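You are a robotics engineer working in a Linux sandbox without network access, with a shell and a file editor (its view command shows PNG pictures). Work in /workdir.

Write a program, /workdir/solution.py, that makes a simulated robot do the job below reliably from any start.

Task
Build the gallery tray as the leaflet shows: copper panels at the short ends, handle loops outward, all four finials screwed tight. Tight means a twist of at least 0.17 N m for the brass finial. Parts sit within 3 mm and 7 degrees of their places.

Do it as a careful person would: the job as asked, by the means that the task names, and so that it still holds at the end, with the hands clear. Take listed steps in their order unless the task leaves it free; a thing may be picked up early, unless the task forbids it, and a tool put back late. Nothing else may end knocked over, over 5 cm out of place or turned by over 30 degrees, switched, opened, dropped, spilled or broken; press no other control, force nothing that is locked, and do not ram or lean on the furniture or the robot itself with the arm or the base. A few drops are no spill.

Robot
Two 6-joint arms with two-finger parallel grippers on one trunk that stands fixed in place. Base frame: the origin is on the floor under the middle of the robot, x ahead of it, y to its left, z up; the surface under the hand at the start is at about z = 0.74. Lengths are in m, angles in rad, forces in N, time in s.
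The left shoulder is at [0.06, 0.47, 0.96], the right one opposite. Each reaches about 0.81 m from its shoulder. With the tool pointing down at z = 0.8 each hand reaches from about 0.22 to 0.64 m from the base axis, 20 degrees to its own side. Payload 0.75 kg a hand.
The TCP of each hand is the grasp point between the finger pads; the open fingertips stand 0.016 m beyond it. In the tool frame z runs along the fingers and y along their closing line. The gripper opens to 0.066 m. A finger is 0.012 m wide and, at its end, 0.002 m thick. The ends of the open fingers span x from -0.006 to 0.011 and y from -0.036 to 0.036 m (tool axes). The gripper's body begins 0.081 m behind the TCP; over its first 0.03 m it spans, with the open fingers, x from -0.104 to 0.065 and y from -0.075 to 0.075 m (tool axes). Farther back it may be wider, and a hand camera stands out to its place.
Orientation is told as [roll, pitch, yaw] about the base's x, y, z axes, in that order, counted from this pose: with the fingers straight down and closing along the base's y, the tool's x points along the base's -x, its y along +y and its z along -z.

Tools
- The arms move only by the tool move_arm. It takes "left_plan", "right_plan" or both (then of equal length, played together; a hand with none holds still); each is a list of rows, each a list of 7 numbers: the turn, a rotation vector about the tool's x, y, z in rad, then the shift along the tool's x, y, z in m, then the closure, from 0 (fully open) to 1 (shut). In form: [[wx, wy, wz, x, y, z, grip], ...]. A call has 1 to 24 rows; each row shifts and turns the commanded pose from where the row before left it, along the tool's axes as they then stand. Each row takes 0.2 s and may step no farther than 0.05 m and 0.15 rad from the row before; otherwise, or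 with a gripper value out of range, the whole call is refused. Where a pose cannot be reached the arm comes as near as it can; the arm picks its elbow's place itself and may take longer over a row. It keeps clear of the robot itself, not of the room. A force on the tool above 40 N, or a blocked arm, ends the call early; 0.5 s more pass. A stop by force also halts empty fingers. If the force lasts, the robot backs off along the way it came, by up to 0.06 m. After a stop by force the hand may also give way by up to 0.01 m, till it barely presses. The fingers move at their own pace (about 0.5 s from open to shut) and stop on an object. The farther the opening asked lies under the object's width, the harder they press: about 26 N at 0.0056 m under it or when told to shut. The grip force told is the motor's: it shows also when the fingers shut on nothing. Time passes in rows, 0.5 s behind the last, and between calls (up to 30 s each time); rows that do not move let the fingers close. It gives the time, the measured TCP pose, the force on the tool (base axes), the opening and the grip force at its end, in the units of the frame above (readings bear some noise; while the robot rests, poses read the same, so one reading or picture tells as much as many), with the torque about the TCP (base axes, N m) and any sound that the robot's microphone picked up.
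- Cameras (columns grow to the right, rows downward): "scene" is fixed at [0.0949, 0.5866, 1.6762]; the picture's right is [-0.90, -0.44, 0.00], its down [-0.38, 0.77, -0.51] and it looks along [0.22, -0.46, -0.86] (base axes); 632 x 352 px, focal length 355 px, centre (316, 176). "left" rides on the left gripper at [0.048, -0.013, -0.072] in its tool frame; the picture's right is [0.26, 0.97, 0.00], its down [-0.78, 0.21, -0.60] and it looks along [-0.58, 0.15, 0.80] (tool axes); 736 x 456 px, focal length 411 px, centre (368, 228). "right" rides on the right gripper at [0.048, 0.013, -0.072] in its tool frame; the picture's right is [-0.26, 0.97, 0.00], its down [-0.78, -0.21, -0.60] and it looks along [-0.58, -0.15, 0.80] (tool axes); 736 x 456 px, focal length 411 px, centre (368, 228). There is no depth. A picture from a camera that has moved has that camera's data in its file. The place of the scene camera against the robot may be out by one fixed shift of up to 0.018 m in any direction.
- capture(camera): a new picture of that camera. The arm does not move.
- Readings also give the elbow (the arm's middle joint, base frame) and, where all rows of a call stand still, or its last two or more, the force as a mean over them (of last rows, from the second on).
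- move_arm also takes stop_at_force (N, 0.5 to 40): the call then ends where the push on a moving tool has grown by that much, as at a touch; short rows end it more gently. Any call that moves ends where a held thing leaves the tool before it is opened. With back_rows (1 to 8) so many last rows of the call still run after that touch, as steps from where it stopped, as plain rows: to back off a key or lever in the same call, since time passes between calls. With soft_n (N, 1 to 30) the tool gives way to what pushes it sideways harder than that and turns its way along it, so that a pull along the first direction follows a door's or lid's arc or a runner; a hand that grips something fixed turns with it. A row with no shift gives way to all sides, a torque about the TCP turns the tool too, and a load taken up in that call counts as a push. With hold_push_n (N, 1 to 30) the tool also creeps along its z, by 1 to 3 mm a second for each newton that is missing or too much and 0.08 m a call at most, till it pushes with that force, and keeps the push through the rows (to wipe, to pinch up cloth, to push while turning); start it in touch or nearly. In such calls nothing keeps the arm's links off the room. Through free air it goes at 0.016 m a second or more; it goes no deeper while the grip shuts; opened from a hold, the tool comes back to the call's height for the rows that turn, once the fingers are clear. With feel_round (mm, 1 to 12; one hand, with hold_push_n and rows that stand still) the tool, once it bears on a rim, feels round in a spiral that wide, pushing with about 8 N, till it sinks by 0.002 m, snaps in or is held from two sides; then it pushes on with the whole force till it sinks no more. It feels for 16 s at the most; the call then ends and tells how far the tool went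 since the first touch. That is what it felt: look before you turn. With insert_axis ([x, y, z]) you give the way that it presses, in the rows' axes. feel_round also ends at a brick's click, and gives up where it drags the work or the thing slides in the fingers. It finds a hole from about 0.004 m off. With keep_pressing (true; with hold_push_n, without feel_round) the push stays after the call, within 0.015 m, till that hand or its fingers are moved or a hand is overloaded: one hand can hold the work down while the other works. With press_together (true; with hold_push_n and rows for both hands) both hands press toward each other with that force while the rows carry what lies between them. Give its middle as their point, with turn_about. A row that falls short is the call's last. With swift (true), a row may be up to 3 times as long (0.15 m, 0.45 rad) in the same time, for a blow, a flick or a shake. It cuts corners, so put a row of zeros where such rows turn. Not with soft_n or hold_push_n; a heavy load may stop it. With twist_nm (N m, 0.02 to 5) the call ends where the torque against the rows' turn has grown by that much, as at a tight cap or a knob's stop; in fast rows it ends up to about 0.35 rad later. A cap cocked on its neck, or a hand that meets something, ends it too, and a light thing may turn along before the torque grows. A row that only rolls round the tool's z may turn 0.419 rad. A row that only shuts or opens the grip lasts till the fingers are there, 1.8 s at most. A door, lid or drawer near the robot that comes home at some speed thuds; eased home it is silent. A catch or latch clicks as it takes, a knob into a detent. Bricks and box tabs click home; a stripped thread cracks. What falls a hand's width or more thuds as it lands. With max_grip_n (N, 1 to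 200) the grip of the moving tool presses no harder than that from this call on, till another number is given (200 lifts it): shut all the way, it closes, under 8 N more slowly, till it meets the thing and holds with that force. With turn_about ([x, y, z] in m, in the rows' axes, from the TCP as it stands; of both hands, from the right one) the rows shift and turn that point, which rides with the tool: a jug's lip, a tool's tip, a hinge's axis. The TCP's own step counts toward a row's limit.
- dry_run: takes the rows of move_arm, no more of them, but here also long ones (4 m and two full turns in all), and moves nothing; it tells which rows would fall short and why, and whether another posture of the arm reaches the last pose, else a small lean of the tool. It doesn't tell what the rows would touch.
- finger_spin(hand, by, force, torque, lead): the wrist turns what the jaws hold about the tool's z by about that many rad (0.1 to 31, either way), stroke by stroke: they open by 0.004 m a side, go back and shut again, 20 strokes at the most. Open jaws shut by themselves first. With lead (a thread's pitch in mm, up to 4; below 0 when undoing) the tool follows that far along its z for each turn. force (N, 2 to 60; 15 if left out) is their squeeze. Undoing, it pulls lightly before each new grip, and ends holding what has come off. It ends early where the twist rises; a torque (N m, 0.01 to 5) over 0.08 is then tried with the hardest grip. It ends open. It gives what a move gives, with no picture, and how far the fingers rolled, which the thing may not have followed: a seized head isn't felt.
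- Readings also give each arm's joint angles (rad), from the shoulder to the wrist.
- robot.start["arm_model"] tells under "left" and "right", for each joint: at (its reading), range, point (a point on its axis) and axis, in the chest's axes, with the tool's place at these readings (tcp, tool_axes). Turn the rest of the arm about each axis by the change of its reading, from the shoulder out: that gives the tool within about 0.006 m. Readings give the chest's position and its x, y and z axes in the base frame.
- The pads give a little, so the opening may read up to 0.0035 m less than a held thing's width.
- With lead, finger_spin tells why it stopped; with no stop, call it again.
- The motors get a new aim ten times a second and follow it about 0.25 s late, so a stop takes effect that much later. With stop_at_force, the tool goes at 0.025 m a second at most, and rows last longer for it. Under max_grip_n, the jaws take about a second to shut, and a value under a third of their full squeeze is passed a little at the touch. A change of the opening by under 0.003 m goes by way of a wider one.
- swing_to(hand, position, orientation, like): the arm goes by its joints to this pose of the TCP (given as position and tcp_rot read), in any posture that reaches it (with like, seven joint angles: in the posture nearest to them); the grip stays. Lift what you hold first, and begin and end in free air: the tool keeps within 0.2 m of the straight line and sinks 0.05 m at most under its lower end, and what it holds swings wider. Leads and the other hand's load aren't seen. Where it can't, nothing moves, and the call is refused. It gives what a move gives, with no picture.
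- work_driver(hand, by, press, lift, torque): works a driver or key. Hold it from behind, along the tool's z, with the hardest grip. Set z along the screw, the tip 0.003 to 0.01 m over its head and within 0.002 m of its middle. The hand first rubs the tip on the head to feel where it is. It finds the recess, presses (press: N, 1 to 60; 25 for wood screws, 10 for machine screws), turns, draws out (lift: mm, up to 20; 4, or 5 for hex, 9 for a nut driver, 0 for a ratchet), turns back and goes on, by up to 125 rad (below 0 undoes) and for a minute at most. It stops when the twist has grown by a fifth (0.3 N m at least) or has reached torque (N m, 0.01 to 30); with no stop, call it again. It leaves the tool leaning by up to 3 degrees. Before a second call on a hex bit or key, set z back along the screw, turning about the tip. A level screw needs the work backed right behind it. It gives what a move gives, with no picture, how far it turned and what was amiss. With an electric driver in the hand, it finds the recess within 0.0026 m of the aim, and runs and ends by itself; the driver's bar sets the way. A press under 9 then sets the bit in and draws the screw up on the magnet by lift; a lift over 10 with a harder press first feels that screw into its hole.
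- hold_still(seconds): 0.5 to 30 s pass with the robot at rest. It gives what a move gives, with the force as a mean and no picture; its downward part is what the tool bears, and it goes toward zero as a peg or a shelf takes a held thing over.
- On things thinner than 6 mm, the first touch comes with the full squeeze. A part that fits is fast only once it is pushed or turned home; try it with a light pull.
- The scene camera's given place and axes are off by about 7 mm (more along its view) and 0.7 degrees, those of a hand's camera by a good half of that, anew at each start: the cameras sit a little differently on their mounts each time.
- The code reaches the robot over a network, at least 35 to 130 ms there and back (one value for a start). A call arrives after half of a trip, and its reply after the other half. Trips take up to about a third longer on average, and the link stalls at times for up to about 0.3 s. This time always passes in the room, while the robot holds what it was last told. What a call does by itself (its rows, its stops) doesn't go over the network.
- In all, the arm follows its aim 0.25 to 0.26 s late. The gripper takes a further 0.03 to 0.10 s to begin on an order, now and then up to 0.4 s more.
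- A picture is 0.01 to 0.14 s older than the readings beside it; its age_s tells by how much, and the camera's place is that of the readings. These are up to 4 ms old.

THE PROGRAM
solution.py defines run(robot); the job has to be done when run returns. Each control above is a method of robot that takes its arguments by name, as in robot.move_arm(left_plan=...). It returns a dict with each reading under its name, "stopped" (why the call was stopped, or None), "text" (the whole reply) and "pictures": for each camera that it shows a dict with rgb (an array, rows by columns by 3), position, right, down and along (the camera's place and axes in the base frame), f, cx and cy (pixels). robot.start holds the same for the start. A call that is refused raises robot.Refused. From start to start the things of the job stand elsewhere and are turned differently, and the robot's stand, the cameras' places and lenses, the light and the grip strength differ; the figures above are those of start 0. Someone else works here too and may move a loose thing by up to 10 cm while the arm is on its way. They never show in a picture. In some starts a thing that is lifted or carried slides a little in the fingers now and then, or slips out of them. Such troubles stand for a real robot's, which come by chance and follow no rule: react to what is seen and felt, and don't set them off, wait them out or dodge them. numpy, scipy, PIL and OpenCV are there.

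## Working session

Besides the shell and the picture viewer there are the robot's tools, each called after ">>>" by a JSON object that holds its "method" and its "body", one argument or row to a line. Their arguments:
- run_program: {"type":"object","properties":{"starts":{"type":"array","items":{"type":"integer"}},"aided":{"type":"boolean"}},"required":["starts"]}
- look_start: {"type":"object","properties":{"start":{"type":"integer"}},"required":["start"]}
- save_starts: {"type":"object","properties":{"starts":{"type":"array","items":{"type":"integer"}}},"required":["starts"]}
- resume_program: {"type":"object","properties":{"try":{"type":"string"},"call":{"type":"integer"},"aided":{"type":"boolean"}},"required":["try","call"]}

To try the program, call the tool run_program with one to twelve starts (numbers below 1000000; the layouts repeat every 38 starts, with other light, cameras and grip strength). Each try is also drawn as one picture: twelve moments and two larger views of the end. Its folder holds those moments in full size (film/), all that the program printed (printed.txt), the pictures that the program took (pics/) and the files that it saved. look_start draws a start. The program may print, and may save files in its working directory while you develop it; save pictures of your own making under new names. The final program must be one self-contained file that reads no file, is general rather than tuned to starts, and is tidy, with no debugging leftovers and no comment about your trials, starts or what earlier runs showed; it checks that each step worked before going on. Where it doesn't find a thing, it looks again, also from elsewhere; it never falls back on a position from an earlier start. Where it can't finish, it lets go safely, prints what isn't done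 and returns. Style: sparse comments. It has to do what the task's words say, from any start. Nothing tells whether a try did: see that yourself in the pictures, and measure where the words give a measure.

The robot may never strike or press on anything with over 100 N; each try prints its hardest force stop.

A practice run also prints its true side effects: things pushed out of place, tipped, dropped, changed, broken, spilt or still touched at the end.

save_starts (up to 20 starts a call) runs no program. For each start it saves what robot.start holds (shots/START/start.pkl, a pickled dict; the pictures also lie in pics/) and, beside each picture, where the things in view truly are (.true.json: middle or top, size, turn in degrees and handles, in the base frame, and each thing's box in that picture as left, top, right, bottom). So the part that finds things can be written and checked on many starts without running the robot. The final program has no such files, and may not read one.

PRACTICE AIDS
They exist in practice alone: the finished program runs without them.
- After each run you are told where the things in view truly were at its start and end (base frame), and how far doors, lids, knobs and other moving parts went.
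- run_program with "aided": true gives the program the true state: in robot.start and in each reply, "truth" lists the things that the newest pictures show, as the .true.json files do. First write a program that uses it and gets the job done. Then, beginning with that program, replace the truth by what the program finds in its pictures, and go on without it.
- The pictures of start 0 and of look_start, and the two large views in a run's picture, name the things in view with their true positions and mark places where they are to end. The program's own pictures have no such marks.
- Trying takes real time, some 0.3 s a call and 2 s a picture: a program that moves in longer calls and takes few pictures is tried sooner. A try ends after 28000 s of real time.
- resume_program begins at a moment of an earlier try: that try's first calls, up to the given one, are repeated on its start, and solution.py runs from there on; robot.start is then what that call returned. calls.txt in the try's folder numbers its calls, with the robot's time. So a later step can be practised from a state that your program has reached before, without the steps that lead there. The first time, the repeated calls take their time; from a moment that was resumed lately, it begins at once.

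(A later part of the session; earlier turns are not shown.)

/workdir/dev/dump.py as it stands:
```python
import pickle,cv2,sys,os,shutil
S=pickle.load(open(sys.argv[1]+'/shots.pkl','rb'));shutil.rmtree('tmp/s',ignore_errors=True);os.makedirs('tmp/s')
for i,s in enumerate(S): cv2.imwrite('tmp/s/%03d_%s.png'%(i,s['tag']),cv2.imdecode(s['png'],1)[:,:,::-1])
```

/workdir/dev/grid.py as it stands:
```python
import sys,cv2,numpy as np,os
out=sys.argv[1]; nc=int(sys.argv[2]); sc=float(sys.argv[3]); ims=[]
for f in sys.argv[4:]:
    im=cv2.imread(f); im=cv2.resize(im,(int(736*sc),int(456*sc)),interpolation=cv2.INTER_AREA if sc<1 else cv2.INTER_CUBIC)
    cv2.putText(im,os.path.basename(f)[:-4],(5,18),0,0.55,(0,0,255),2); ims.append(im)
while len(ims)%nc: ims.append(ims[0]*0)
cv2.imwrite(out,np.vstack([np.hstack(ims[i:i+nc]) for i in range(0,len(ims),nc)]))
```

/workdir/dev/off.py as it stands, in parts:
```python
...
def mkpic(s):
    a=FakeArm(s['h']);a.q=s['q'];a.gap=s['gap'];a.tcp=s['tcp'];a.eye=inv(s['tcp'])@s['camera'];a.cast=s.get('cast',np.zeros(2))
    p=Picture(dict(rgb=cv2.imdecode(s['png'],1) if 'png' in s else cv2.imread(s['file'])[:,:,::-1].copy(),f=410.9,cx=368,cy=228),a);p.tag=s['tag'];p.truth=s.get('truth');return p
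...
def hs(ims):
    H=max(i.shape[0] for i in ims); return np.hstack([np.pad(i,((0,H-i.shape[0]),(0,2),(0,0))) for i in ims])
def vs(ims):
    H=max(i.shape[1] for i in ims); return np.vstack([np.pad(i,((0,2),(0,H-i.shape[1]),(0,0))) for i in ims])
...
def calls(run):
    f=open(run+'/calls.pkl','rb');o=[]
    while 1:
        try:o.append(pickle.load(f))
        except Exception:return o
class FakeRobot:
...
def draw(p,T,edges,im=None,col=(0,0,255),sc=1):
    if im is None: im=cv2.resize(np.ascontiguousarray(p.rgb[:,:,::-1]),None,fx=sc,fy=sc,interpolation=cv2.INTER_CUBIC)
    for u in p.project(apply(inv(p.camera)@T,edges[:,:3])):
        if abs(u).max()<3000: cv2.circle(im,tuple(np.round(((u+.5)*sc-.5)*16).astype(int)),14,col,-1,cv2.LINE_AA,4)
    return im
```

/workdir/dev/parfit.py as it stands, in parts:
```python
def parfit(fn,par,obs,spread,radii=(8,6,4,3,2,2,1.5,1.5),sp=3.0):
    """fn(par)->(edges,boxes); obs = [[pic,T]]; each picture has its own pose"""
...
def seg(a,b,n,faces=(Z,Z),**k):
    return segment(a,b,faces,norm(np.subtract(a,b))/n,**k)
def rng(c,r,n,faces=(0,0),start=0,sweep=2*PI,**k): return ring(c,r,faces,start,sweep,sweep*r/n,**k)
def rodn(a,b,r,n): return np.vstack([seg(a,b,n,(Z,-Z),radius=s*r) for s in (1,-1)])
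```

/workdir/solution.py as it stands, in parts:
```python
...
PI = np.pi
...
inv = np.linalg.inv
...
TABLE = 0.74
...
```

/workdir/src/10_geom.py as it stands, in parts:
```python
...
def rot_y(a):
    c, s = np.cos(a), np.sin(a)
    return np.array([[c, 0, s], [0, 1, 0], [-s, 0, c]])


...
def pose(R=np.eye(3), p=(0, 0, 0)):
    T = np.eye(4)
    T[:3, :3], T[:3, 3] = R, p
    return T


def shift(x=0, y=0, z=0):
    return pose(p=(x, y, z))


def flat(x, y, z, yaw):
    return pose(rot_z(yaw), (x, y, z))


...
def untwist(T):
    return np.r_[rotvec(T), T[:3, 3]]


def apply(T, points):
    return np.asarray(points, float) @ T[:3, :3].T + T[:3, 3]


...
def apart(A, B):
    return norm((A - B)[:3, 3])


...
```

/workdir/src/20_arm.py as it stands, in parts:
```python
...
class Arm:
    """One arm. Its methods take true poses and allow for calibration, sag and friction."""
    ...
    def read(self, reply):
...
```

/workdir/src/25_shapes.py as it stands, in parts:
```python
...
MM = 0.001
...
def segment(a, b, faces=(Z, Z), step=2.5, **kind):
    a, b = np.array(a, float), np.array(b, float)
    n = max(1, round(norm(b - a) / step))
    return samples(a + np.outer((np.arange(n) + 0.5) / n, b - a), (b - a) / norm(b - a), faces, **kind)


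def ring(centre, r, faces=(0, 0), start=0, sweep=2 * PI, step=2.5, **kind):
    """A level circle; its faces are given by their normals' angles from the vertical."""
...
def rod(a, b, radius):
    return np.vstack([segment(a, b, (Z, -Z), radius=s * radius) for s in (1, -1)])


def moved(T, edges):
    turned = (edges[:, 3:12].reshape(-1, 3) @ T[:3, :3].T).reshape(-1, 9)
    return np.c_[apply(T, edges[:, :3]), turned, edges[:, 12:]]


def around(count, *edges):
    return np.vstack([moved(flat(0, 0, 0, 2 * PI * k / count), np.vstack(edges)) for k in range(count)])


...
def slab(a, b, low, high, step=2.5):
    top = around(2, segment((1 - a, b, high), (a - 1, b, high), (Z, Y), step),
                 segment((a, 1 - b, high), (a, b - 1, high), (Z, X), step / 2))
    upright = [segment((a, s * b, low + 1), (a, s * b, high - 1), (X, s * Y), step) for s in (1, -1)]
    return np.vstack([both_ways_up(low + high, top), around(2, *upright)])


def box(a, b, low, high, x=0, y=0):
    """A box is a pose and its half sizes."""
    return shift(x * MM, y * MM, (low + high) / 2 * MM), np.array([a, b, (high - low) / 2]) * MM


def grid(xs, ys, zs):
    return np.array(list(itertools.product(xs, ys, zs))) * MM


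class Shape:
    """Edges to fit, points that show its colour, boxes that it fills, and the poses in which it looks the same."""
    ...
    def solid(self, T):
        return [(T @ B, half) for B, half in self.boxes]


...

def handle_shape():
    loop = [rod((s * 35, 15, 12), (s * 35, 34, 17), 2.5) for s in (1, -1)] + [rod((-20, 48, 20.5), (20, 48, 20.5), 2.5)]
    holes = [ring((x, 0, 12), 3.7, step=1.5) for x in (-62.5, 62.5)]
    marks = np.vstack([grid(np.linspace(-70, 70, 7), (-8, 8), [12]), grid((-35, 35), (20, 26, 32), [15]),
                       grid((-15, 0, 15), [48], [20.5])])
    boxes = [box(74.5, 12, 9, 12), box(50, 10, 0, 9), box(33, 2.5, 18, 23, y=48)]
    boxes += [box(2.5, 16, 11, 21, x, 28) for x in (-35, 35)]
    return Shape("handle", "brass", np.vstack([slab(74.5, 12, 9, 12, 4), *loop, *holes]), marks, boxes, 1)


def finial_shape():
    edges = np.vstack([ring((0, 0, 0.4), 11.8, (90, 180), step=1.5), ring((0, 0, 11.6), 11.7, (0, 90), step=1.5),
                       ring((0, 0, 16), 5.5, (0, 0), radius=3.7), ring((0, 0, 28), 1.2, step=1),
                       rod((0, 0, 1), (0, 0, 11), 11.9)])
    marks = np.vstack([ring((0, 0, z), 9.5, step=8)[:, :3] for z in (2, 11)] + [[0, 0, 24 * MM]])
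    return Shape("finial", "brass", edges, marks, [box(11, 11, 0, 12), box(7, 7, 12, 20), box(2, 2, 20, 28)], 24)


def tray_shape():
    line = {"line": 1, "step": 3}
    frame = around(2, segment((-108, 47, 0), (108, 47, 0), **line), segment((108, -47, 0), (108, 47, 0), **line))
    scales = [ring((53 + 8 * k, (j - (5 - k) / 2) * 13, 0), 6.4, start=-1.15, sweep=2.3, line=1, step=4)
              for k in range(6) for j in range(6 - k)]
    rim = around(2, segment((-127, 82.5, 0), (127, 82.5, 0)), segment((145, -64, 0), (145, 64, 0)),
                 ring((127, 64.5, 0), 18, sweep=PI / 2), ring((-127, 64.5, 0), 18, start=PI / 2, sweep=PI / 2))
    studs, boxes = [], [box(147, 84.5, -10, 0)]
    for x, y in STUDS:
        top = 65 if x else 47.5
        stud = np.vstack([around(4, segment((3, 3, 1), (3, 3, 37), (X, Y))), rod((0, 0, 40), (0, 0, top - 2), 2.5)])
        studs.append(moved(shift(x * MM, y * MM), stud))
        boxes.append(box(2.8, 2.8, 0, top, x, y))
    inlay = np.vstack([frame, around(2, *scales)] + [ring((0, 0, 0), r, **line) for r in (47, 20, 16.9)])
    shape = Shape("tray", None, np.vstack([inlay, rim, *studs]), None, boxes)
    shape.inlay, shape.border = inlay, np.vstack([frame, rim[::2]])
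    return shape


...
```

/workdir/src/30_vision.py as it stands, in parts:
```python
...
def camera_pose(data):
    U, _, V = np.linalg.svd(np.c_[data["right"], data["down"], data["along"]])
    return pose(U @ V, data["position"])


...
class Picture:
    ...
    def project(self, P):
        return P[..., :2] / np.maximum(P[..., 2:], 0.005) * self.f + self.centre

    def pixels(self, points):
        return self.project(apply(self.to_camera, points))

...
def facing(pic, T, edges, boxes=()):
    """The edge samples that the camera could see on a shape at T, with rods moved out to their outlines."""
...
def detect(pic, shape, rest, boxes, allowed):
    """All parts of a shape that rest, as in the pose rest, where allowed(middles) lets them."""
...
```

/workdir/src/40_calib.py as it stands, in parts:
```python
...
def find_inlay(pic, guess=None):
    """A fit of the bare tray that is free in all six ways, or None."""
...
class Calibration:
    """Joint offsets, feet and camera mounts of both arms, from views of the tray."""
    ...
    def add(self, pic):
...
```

```bash
cd /workdir; export OMP_NUM_THREADS=1; cat > tmp/n5.py <<'E'
exec(open('dev/off.py').read());exec(open('dev/parfit.py').read())
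S=pickle.load(open('runs/011_start39/shots.pkl','rb'));W=pickle.load(open('runs/011_start39/cal.pkl','rb'))[0]
ims=[]
for i in (0,3):
    p=mkpic(S[i]);f=find_inlay(p,W);print(f.match,untwist(inv(W)@f.pose)*1e3)
    ims.append(draw(p,f.pose,facing(p,f.pose,TRAY.edges,TRAY.solid(f.pose))[::2],sc=2)[:600])
cv2.imwrite('tmp/a.png',vs(ims))
S=pickle.load(open('runs/008_start0/shots.pkl','rb'));ims=[]
for i in (31,32,34,35,43):
    p=mkpic(S[i])
    for f in detect(p,FINIAL,shift(z=TABLE+.002),[],lambda m:m[:,0]>0)[:2]:
        print(i,f.pose[:3,3]*1e3,f.match,f.seen);u=p.pixels(apply(f.pose,FINIAL.middle));r=int(.026*p.f/apart(p.camera,f.pose));sc=max(1,round(140/r))
        im=draw(p,f.pose,facing(p,f.pose,FINIAL.edges,FINIAL.solid(f.pose)),sc=sc);ims.append(cv2.getRectSubPix(im,(300,300),tuple(u*sc)))
cv2.imwrite('tmp/b.png',vs([hs(ims[:4]),hs(ims[4:8])]))
E
rm -f tmp/a.png tmp/b.png; python3 tmp/n5.py
```

```text
0.8405797101449275 [-0.41  0.55  1.46  1.79 -8.78  0.52]
0.8893280632411067 [-1.01  0.56 13.16  4.47 -8.85  0.08]
31 [ 502.8  -258.97  742.04] 0.5384615384615384 0.5975609756097561
34 [ 494.75 -331.9   741.99] 0.72 0.5662650602409639
35 [ 512.66 -198.76  742.09] 0.8202247191011236 1.0
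35 [ 505.96 -257.98  742.02] 0.7415730337078652 1.0
43 [ 495.32 -328.51  742.29] 0.5119047619047619 1.0
```

View /workdir/tmp/a.png

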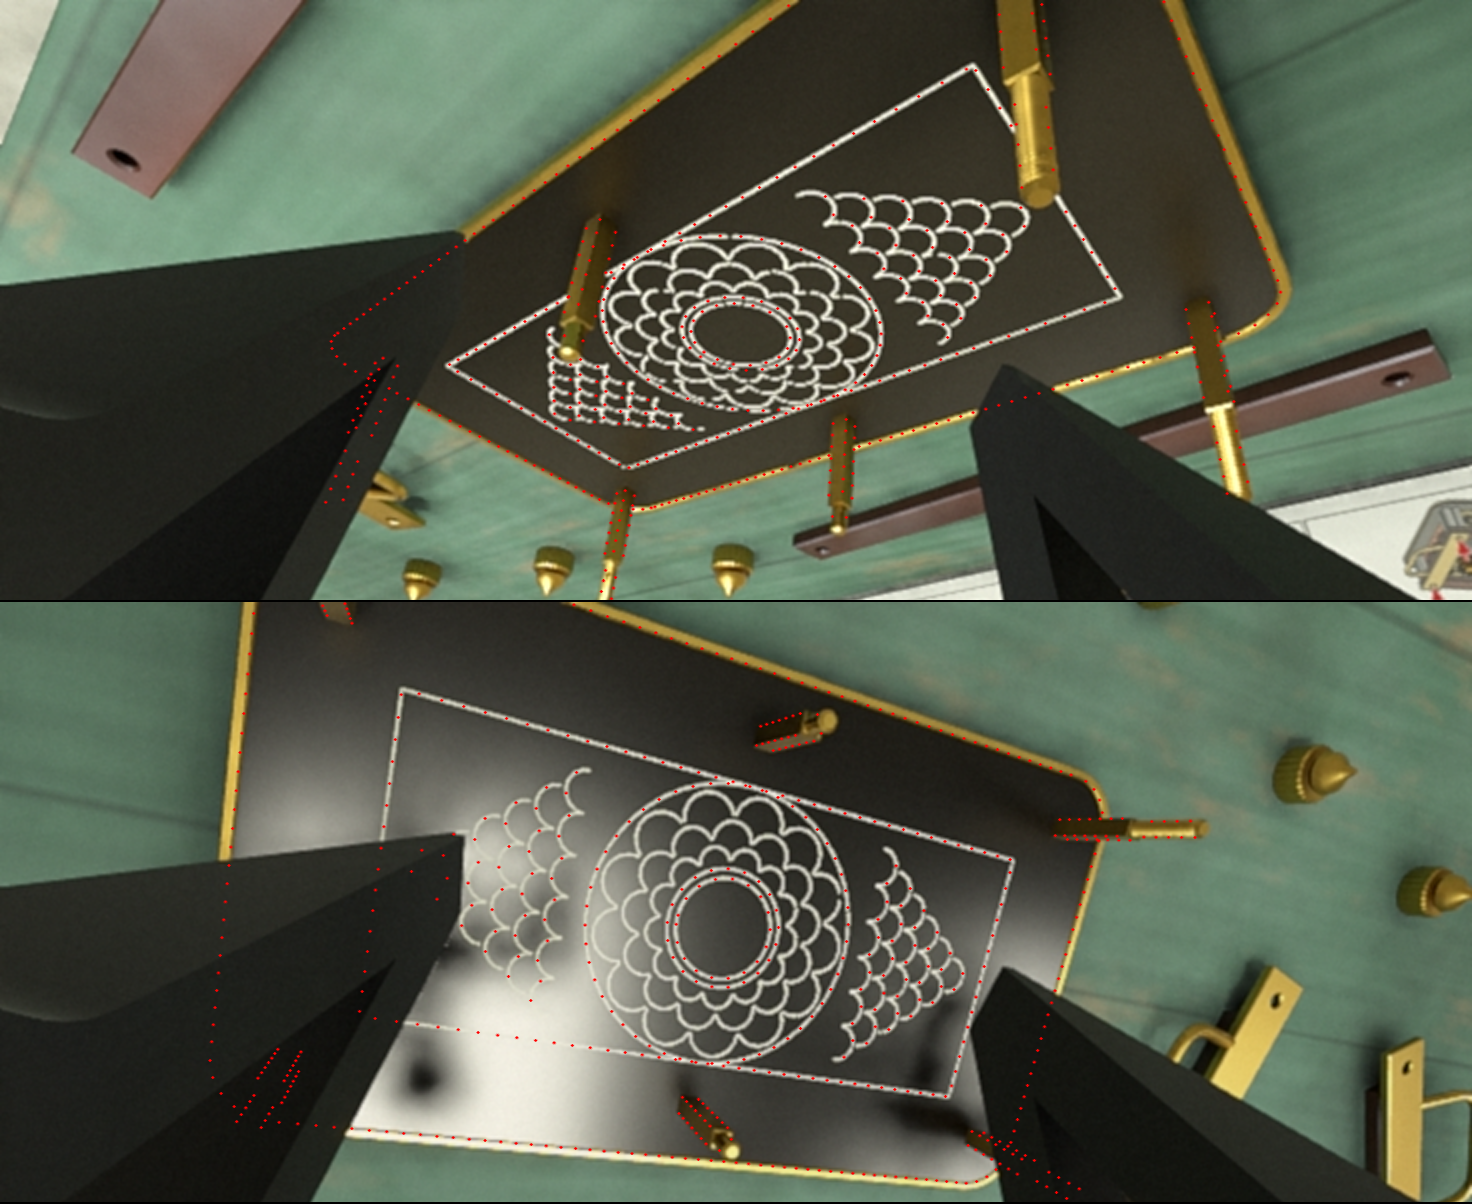

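View /workdir/tmp/b.png

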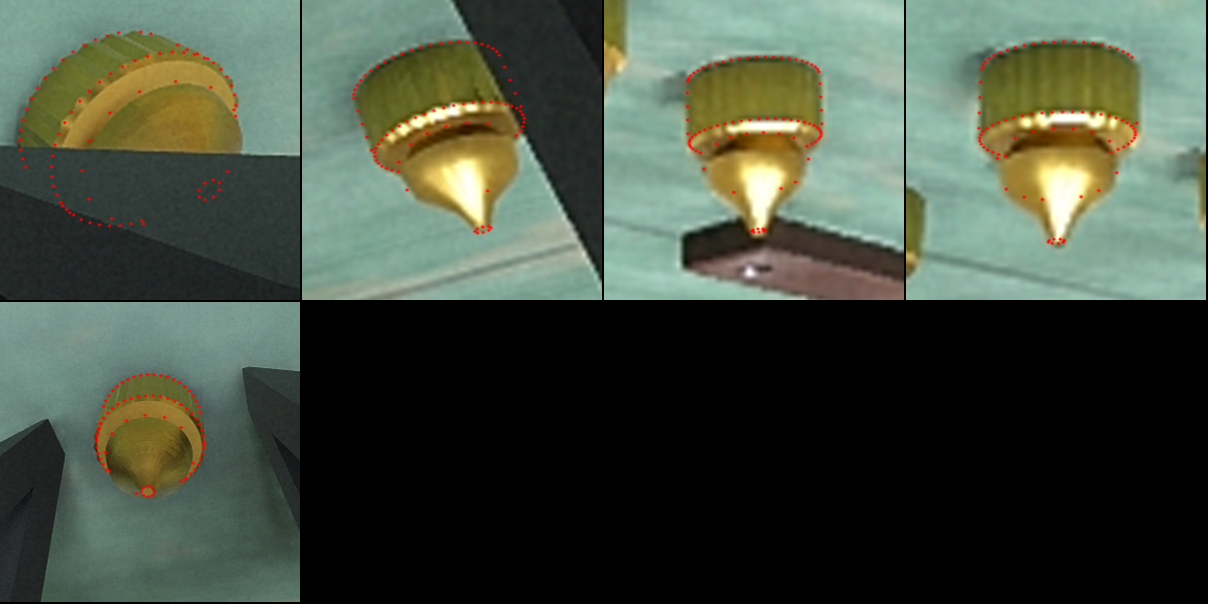

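```bash
cd /workdir; export OMP_NUM_THREADS=1; cat > tmp/n6.py <<'E'
exec(open('dev/off.py').read());exec(open('dev/parfit.py').read())
obs=[]
for st in (39,40,75):
    S=pickle.load(open('runs/011_start%d/shots.pkl'%st,'rb'));W=pickle.load(open('runs/011_start%d/cal.pkl'%st,'rb'))[0]
    for i in range(0,16,2):
        p=mkpic(S[i]);f=find_inlay(p,W)
        if f: obs.append([p,f.pose])
def fn(q):
    a,b,r,z=q['a'],q['b'],q['r'],q['z']
    rim=around(2,seg((-125,b,z),(125,b,z),60),seg((a,-62,z),(a,62,z),30),rng((a-r,b-r,z),r,8,sweep=PI/2),rng((r-a,b-r,z),r,8,start=PI/2,sweep=PI/2))
    out=around(2,seg((-125,q['B'],q['Z']),(125,q['B'],q['Z']),60,(Y,Y)),seg((q['B']+62.5,-62,q['Z']),(q['B']+62.5,62,q['Z']),30,(X,X)))
    st=[moved(shift(x*MM*q['sx']/125,y*MM*q['sy']/62.5),np.vstack([around(4,seg((q['s'],q['s'],1),(q['s'],q['s'],37),12,(X,Y))),rodn((0,0,40),(0,0,63 if x else 45),q['p'],8)])) for x,y in STUDS]
    return np.vstack([TRAY.inlay,rim,out,*st]),TRAY.boxes[1:]
parfit(fn,dict(a=144.5,b=82,r=17,z=0,B=84.5,Z=-9,sx=125,sy=62.5,s=3,p=2.5),obs,np.array([.02]*3+[.003]*3),(3,2,2,1.5,1.5))
def fn(q):
    return np.vstack([rng((0,0,0),q['r0'],50,(90,180)),rng((0,0,q['z1']),q['r1'],50,(0,90)),rng((0,0,q['zb']),q['rb'],30,radius=q['t']),rng((0,0,q['zt']),q['rt'],8),rodn((0,0,1),(0,0,11),q['rs'],6)]),FINIAL.boxes
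obs=[]
for st in (39,75):
    S=pickle.load(open('runs/011_start%s/shots.pkl'%st,'rb'))
    for i,n,T,m,s in pickle.load(open('tmp/det%s.pkl'%st,'rb')):
        if n=='finial' and s>.9 and m>.6 and T[1,3]<0: obs.append([mkpic(S[i]),T])
S=pickle.load(open('runs/008_start0/shots.pkl','rb'))
for i in (34,35,43):
    p=mkpic(S[i]);obs+=[[p,f.pose] for f in detect(p,FINIAL,shift(z=TABLE+.002),[],lambda m:m[:,0]>0)]
q=parfit(fn,dict(r0=11.8,z1=11.8,r1=11.5,zb=17.5,rb=6.5,t=2.6,zt=28,rt=1,rs=11.9),obs,np.array([.003,.003,1e-5,.002,.002,.0005]),(3,2,2,1.5,1.5),1.)
ims=[];E,B=fn(q)
for p,T in obs[-12:]:
    u=p.pixels(apply(T,FINIAL.middle));r=int(.026*p.f/apart(p.camera,T));sc=max(1,round(110/r))
    im=draw(p,T,facing(p,T,E,FINIAL.solid(T)),sc=sc);ims.append(cv2.getRectSubPix(im,(220,220),tuple(u*sc)))
cv2.imwrite('tmp/b.png',vs([hs(ims[:6]),hs(ims[6:])]))
ims=[]
for st in (39,40,46,63,64,75):
    ims.append(np.asarray(pickle.load(open('runs/011_start%d/scene.pkl'%st,'rb'))['pictures']['scene']['rgb'])[:,:,::-1])
cv2.imwrite('tmp/a.png',vs([hs(ims[i:i+2]) for i in (0,2,4)]))
E
rm -f tmp/a.png tmp/b.png; python3 tmp/n6.py
```

```text
[0.84 0.86 0.89 0.84 0.87 0.88 0.93 0.85 0.86 0.88 0.95 0.9  0.84 0.84 0.87 0.9  0.89 0.88 0.95 0.89 0.87 0.87 0.92 0.94]
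{'a': '144.73(0.03)', 'b': '82.11(0.02)', 'r': '17.95(0.16)', 'z': '-0.26(0.03)', 'B': '84.34(0.06)', 'Z': '-9.82(0.11)', 'sx': '125.04(0.02)', 'sy': '62.52(0.02)', 's': '3.22(0.01)', 'p': '2.79(0.02)'}
[0.86 0.83 0.74 0.89 0.86 0.92 0.86 0.86 0.9  0.53 0.76 0.89 0.82 0.75 0.77 0.88 0.84 0.84 0.87 0.86 0.9  0.88 0.78 0.79 0.79]
{'r0': '11.39(0.10)', 'z1': '11.32(0.15)', 'r1': '11.83(0.03)', 'zb': '16.75(0.16)', 'rb': '7.56(0.27)', 't': '1.51(0.23)', 'zt': '27.95(0.18)', 'rt': '0.91(0.07)', 'rs': '11.87(0.05)'}Traceback (most recent call last):
  File "/workdir/tmp/n6.py", line 33, in <module>
    ims.append(np.asarray(pickle.load(open('runs/011_start%d/scene.pkl'%st,'rb'))['pictures']['scene']['rgb'])[:,:,::-1])
                                      ~~~~^^^^^^^^^^^^^^^^^^^^^^^^^^^^^^^^^^^^^^
FileNotFoundError: [Errno 2] No such file or directory: 'runs/011_start63/scene.pkl'
```

View /workdir/tmp/a.png

```text
The path /workdir/tmp/a.png does not exist. Please provide a valid path.
```

View /workdir/tmp/b.png

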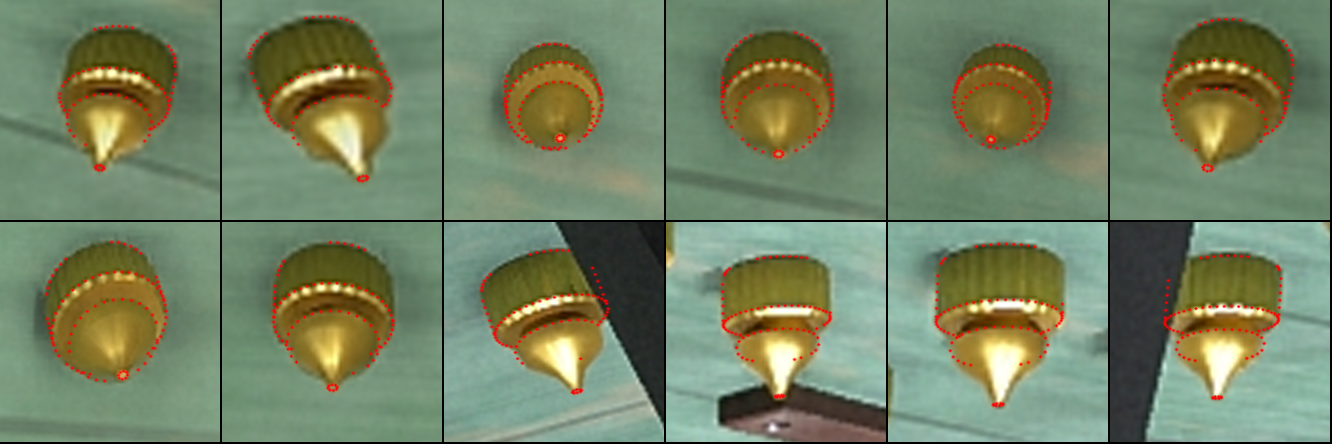

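```bash
cd /workdir; export OMP_NUM_THREADS=1; python3 - <<'E'
import re
s=open('src/25_shapes.py').read()
a=s.index('def handle_shape');b=s.index('def tray_shape')
s=s[:a]+'''def handle_shape():
    loop = [rod((s * 35, 15, 12.3), (s * 34.5, 30, 15.5), 2.9) for s in (1, -1)]
    loop.append(rod((-18, 46.8, 19.3), (18, 46.8, 19.3), 2.9))
    holes = [ring((x, 0, 13), 3.6, step=1.2) for x in (-62.5, 62.5)]
    marks = np.vstack([grid(np.linspace(-70, 70, 6), (-8, 8), [13]), grid((-35, 35), (19, 24, 29), [14.5]),
                       grid(np.linspace(-18, 18, 6), [46.8], [19.3])])
    boxes = [box(74.5, 12, 9, 13), box(50, 10, 0, 9), box(33, 2.5, 17, 22, y=47)]
    boxes += [box(2.5, 16, 11, 20, x, 28) for x in (-35, 35)]
    return Shape("handle", "brass", np.vstack([slab(74.4, 11.8, 9.2, 13, 4), *loop, *holes]), marks, boxes, 1)


def finial_shape():
    edges = np.vstack([ring((0, 0, 0), 11.4, (90, 180), step=1.5), ring((0, 0, 11.3), 11.8, (0, 90), step=1.5),
                       ring((0, 0, 16.8), 7.6, step=1.5, radius=1.5), ring((0, 0, 28), 0.9, step=0.7),
                       rod((0, 0, 1), (0, 0, 11), 11.9)])
    marks = np.vstack([ring((0, 0, z), 9.5, step=8)[:, :3] for z in (2, 11)] + [[0, 0, 24 * MM]])
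    return Shape("finial", "brass", edges, marks, [box(10, 10, 0, 12), box(7, 7, 12, 20), box(2, 2, 20, 28)], 24)


'''+s[b:]
s=s.replace('''    rim = around(2, segment((-127, 82.5, 0), (127, 82.5, 0)), segment((145, -64, 0), (145, 64, 0)),
                 ring((127, 64.5, 0), 18, sweep=PI / 2), ring((-127, 64.5, 0), 18, start=PI / 2, sweep=PI / 2))''','''    rim = around(2, segment((-127, 82.1, -0.2), (127, 82.1, -0.2)), segment((144.7, -64, -0.2), (144.7, 64, -0.2)),
                 *[ring((s * 126.7, 64.1, -0.2), 18, start=(1 - s) * PI / 4, sweep=PI / 2) for s in (1, -1)])''')
s=s.replace("segment((3, 3, 1), (3, 3, 37), (X, Y))), rod((0, 0, 40), (0, 0, top - 2), 2.5)","segment((3.2, 3.2, 1), (3.2, 3.2, 37), (X, Y))),\n                          rod((0, 0, 40), (0, 0, top - 2), 2.7)")
open('src/25_shapes.py','w').write(s)
E
cat > tmp/n7.py <<'E'
exec(open('dev/off.py').read())
ims=[]
for st in (39,40,46,64,75):
    ims.append(np.asarray(pickle.load(open('runs/011_start%d/scene.pkl'%st,'rb'))['pictures']['scene']['rgb'])[:,:,::-1])
ims.append(np.asarray(pickle.load(open('shots/24/start.pkl','rb'))['pictures']['scene']['rgb'])[:,:,::-1])
cv2.imwrite('tmp/a.png',vs([hs(ims[i:i+2]) for i in (0,2,4)]))
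E
rm -f tmp/a.png; python3 tmp/n7.py; cat runs/011_start63/printed.txt | tail -5; ls runs/011_start75/film
```

```text
                                  ~~~~~~~~^^
  File "solution.py", line 449, in tray
    px, py, yaw = (self.x if x is None else x)[36:].reshape(-1, 3)[place]
                  ~~~~~~~~~~~~~~~~~~~~~~~~~~~~~~~~~~~~~~~~~~~~~~~~^^^^^^^
IndexError: index -1 is out of bounds for axis 0 with size 0
00_0s.png
01_12s.png
02_25s.png
03_31s.png
04_42s.png
05_56s.png
06_70s.png
07_75s.png
08_87s.png
09_95s.png
10_106s.png
11_117s.png
```

View /workdir/tmp/a.png

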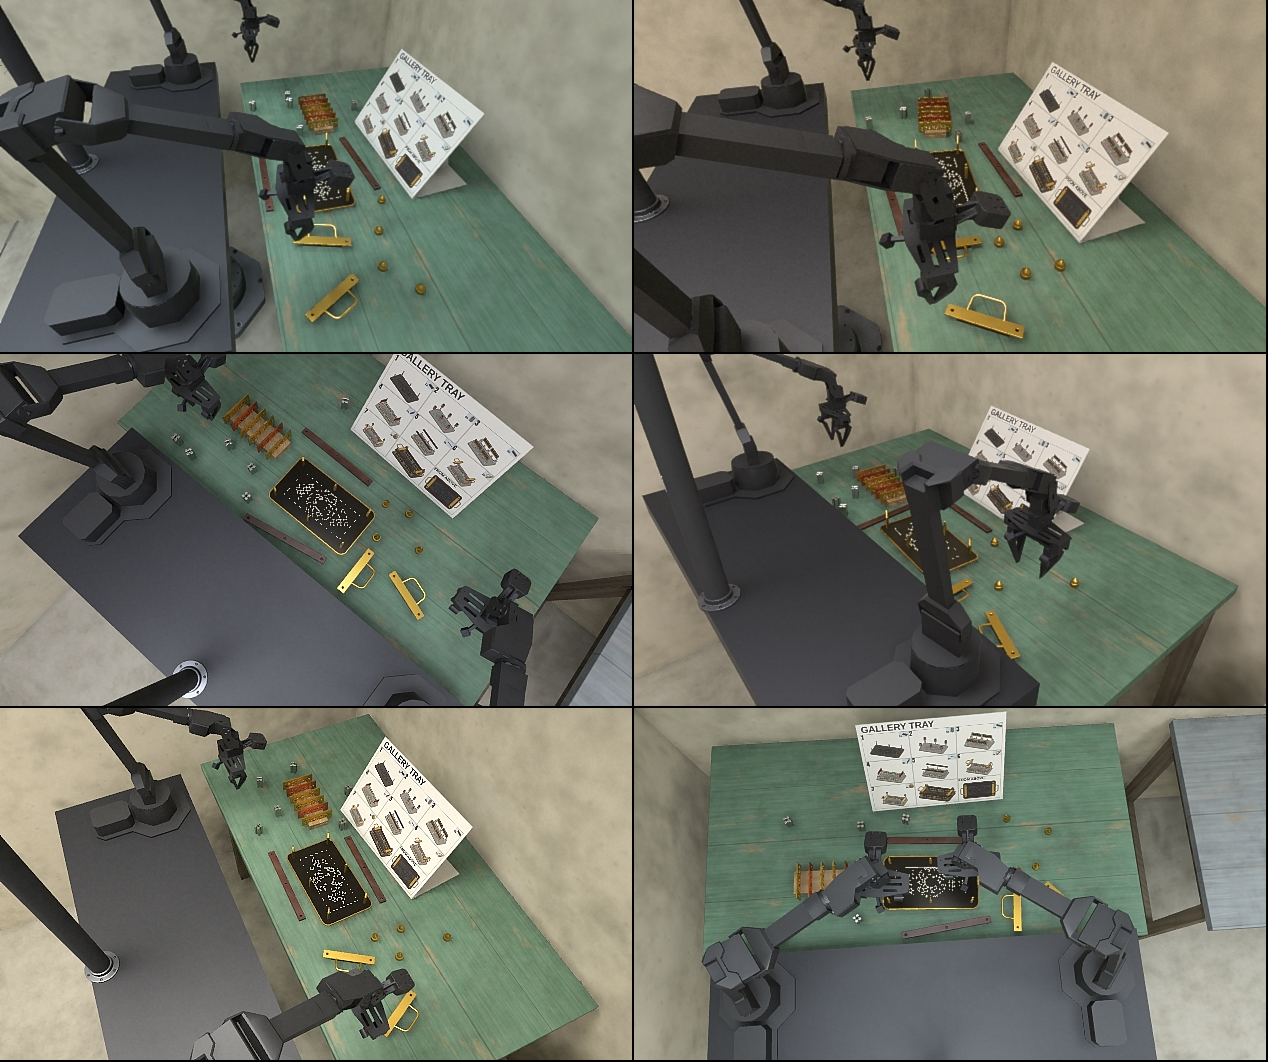

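```bash
cd /workdir; export OMP_NUM_THREADS=1; cat > tmp/n8.py <<'E'
exec(open('dev/off.py').read())
from scipy.optimize import least_squares
C={39:[(401,49),(484,112),(413,198),(351,122)],40:[(1052-634,35),(1168-634,133),(1080-634,242),(996-634,146)],75:[(386,737-708),(473,825-708),(412,899-708),(340,807-708)],24:[(855-634,725-708),(1006-634,712-708),(1002-634,798-708),(873-634,811-708)]}
for st,c in C.items():
    d=pickle.load(open('runs/011_start%d/scene.pkl'%st if st!=24 else 'shots/24/start.pkl','rb'))['pictures']['scene'];K=inv(camera_pose(d))
    def f(x):
        P=apply(K@flat(x[0],x[1],.742,x[2])@pose(rot_y(x[3])),[(0,x[4],x[5]),(0,-x[4],x[5]),(0,-x[4],0),(0,x[4],0)])
        return (P[:,:2]/P[:,2:]*d['f']+[d['cx'],d['cy']]-c).ravel()
    r=least_squares(f,[.7,0,0,.5,.17,.28]);print(st,r.x*[1e3,1e3,57.3,57.3,1e3,1e3],r.cost)
E
python3 tmp/n8.py; ls runs/011_start63/pics; python3 dev/dump.py runs/008_start0; rm -f tmp/a.png; python3 dev/grid.py tmp/a.png 2 1 tmp/s/024* tmp/s/027* tmp/s/030* tmp/s/042* tmp/s/045* runs/011_start63/pics/*left*.png
```

```text
39 [676.96 -42.62   6.22  31.36 211.49 301.85] 2.56430497498353
40 [701.12 -63.65   0.01  22.95 238.21 318.52] 118.11347685252892
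75 [652.36  82.11   5.65  32.1  210.93 294.81] 3.0365077526087036
24 [614.41 -35.95   2.34  29.24 207.26 299.63] 0.3780702853256313
000_left.json
000_left.png
000_right.json
000_right.png
000_scene.json
000_scene.png
005_left.json
005_left.png
```

View /workdir/tmp/a.png

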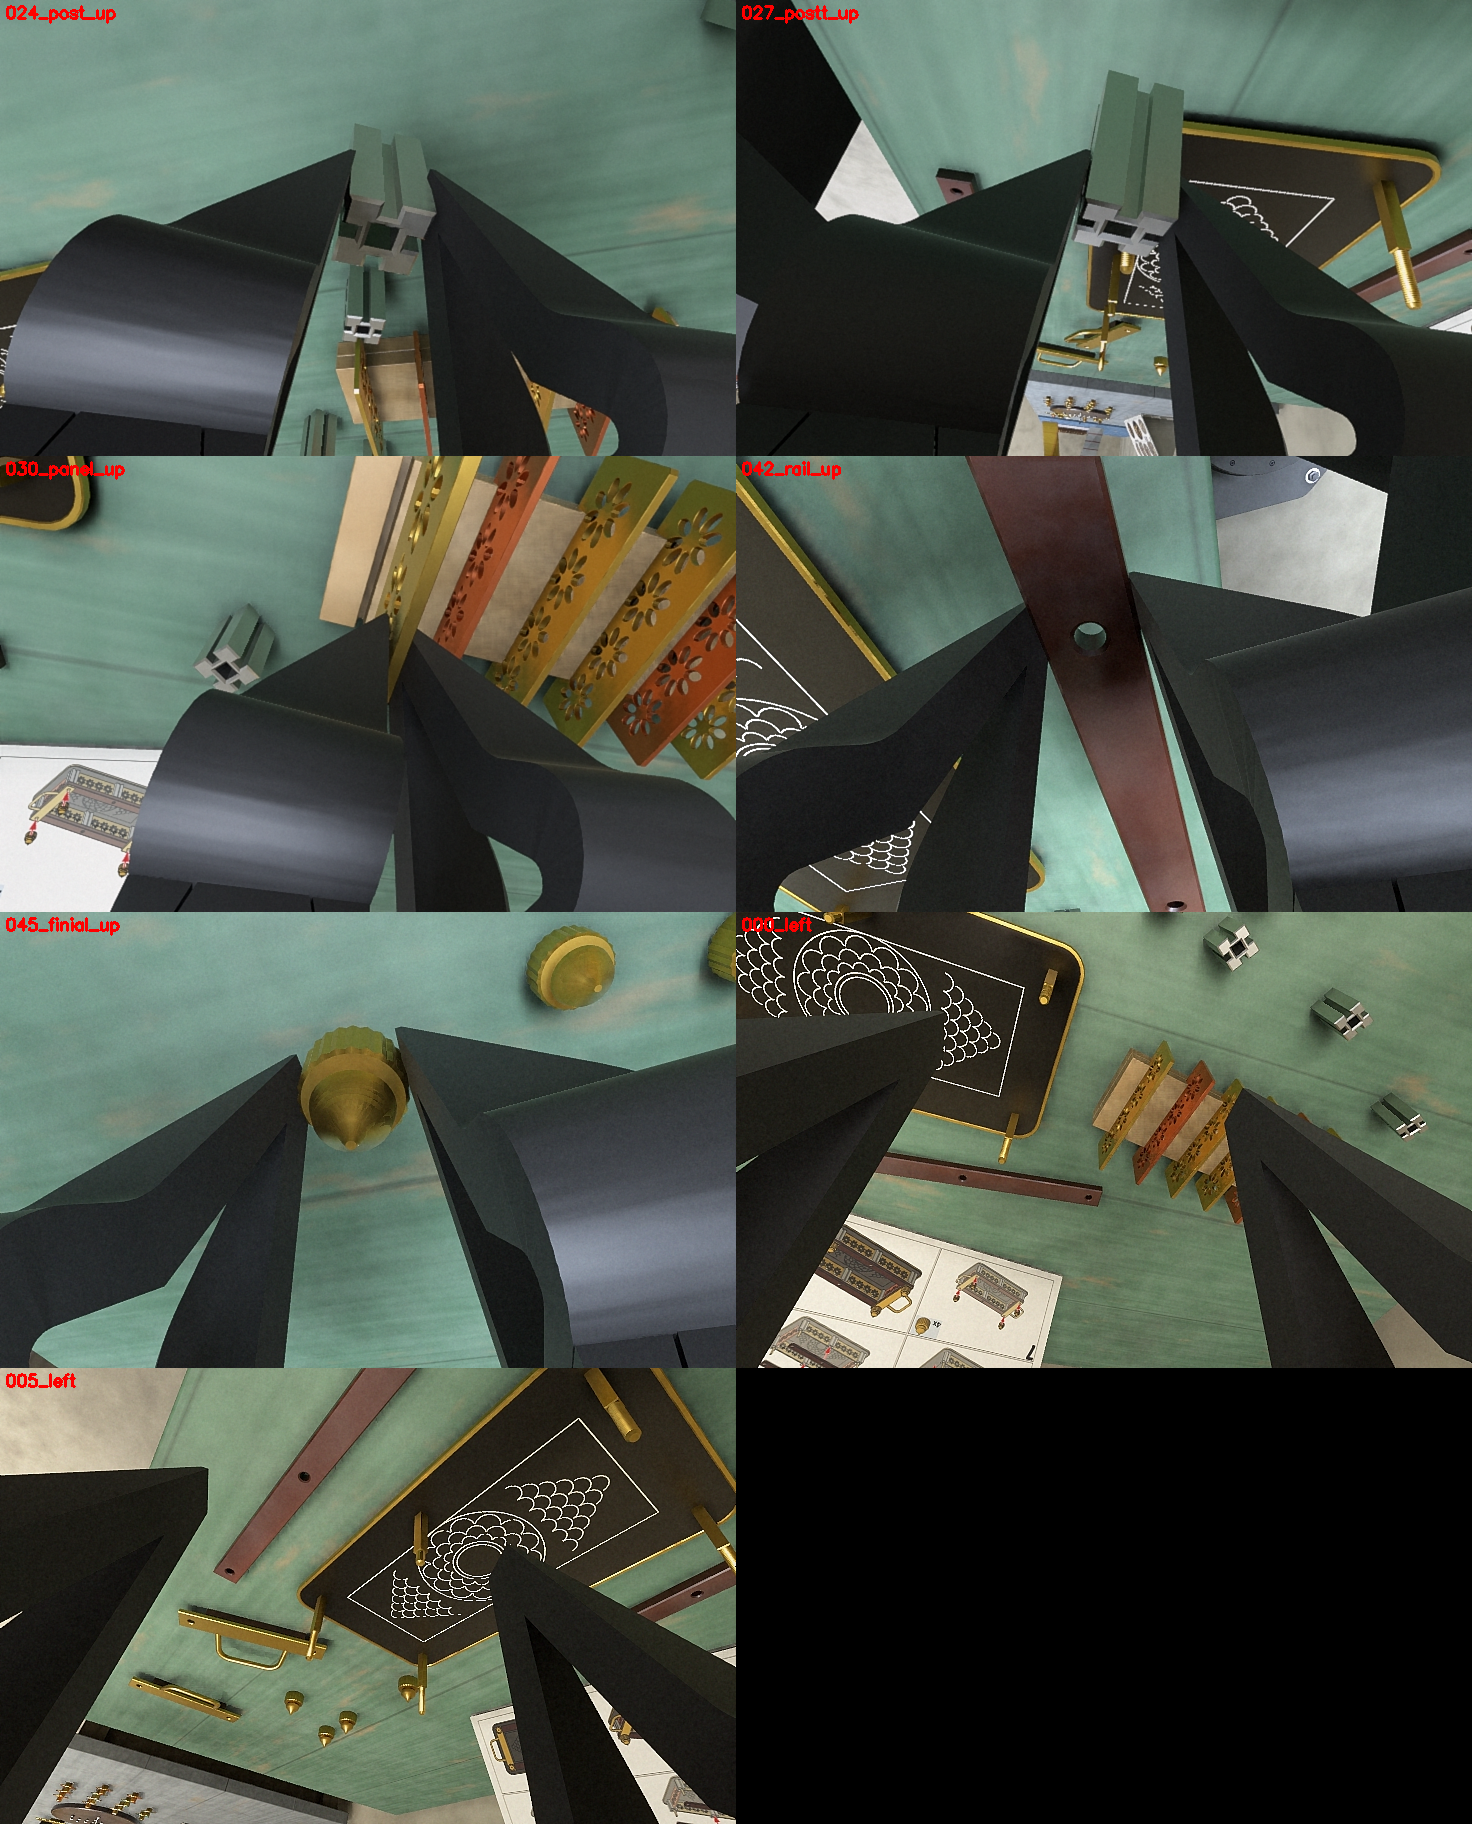

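```bash
cd /workdir; export OMP_NUM_THREADS=1; cat > tmp/n9.py <<'E'
exec(open('dev/off.py').read())
for st in (39,40,46,64,75):
    S=pickle.load(open('runs/011_start%d/shots.pkl'%st,'rb'));W=pickle.load(open('runs/011_start%d/cal.pkl'%st,'rb'))[0]
    c=calls('runs/011_start%d'%st);R=FakeRobot(c[0]);arms=[Arm(R,'left'),Arm(R,'right')];cal=Calibration(arms);ch={'left':[],'right':[]};t=time.time();ok=''
    for s in S[:16]:
        a=arms[s['h']=='right'];a.q=s['q'];a.gap=s['gap'];p=Picture(dict(rgb=cv2.imdecode(s['png'],1),f=410.9,cx=368,cy=228),a);r=cal.add(p);ok+='01'[r]
        if r:
            uv=p.project(apply(cal.views[-1][2],TRAY.inlay[:,:3]));uv=uv[p.at(p.clear,uv)];ch[a.name].append(np.median(p.at(p.chroma,uv),0))
    print(st,ok,round(cal.cost),round(time.time()-t,1),[c[0]['pictures'][k]['f'] for k in ('left','right')],{k:(np.median(v,0),np.std(v,0)) for k,v in ch.items()})
    for sh in(POST,RAIL,COPPER,BRASS,HANDLE,FINIAL):
        v=[]
        for s in S[16:]:
            if (s['h']=='left')!=(sh not in(HANDLE,FINIAL)):continue
            p=mkpic(s)
            for f in detect(p,sh,shift(z=TABLE+.012*('panel' in sh.name)),[],lambda m:m[:,0]>0):
                if f.seen>.8 and f.match>.62: uv=p.pixels(apply(f.pose,sh.marks));v+=list(p.at(p.chroma,uv[p.at(p.clear,uv)])-np.median(ch[s['h']],0))
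        if v:print('   ',sh.name,len(v),np.percentile(v,[10,50,90],axis=0).T.ravel())
E
python3 tmp/n9.py
```

```text
39 1111111111111111 33 1.9 [410.9, 410.9] {'left': (array([ 0.01, -0.08], dtype=float32), array([0.  , 0.01], dtype=float32)), 'right': (array([ 0.  , -0.02], dtype=float32), array([0.  , 0.01], dtype=float32))}
    post 48 [-0.03 -0.03 -0.01 -0.06  0.02  0.03]
    rail 47 [ 0.22  0.26  0.32 -0.12 -0.07 -0.02]
    copper panel 15 [ 0.16  0.51  0.58 -0.5  -0.44 -0.34]
    brass panel 90 [-0.04  0.17  0.25 -0.87 -0.74 -0.58]
    handle 24 [ 0.02  0.17  0.19 -0.89 -0.8  -0.2 ]
    finial 165 [-0.03  0.14  0.22 -0.99 -0.86 -0.72]
40 1111111111111111 31 1.1 [410.9, 410.9] {'left': (array([ 0.  , -0.04], dtype=float32), array([0.  , 0.01], dtype=float32)), 'right': (array([ 0.  , -0.04], dtype=float32), array([0.  , 0.01], dtype=float32))}
    post 79 [-0.01  0.    0.02 -0.13 -0.08 -0.02]
    rail 47 [ 0.23  0.28  0.35 -0.14 -0.1  -0.05]
    copper panel 30 [ 0.26  0.49  0.59 -0.55 -0.46 -0.33]
    brass panel 102 [-0.01  0.16  0.2  -0.82 -0.67 -0.  ]
    handle 48 [ 0.07  0.19  0.2  -0.89 -0.81 -0.44]
    finial 120 [-0.    0.16  0.24 -0.98 -0.85 -0.66]
46 1111111111111111 31 3.7 [410.9, 410.9] {'left': (array([ 0.  , -0.02], dtype=float32), array([0.  , 0.01], dtype=float32)), 'right': (array([ 0.03, -0.03], dtype=float32), array([0.  , 0.01], dtype=float32))}
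    post 72 [-0.02  0.01  0.03 -0.09 -0.03  0.02]
    rail 23 [ 0.25  0.3   0.35 -0.13 -0.11 -0.08]
    copper panel 29 [ 0.26  0.56  0.61 -0.55 -0.49 -0.38]
    brass panel 57 [-0.01  0.21  0.24 -0.85 -0.77 -0.59]
    handle 24 [ 0.1   0.2   0.22 -0.83 -0.73 -0.55]
    finial 117 [ 0.04  0.2   0.26 -0.95 -0.83 -0.7 ]
64 1111111111111111 38 3.1 [410.9, 410.9] {'left': (array([ 0.03, -0.07], dtype=float32), array([0.  , 0.01], dtype=float32)), 'right': (array([ 0.04, -0.06], dtype=float32), array([0.  , 0.01], dtype=float32))}
    post 16 [-0.03 -0.    0.03 -0.08 -0.    0.07]
    copper panel 15 [ 0.27  0.53  0.58 -0.49 -0.44 -0.37]
    brass panel 75 [-0.02  0.19  0.23 -0.9  -0.74 -0.58]
    finial 119 [ 0.04  0.17  0.27 -1.03 -0.88 -0.71]
75 1111111111111111 31 1.1 [410.9, 410.9] {'left': (array([ 0.01, -0.02], dtype=float32), array([0.  , 0.01], dtype=float32)), 'right': (array([-0.  , -0.03], dtype=float32), array([0.  , 0.01], dtype=float32))}
    post 72 [ 0.01  0.03  0.04 -0.14 -0.11 -0.04]
    rail 24 [ 0.29  0.33  0.38 -0.14 -0.12 -0.1 ]
    copper panel 30 [ 0.25  0.47  0.58 -0.57 -0.49 -0.39]
    brass panel 90 [ 0.01  0.17  0.24 -0.89 -0.74 -0.56]
    handle 16 [ 0.06  0.2   0.21 -0.93 -0.9  -0.32]
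    finial 135 [-0.01  0.16  0.24 -1.04 -0.91 -0.68]
```

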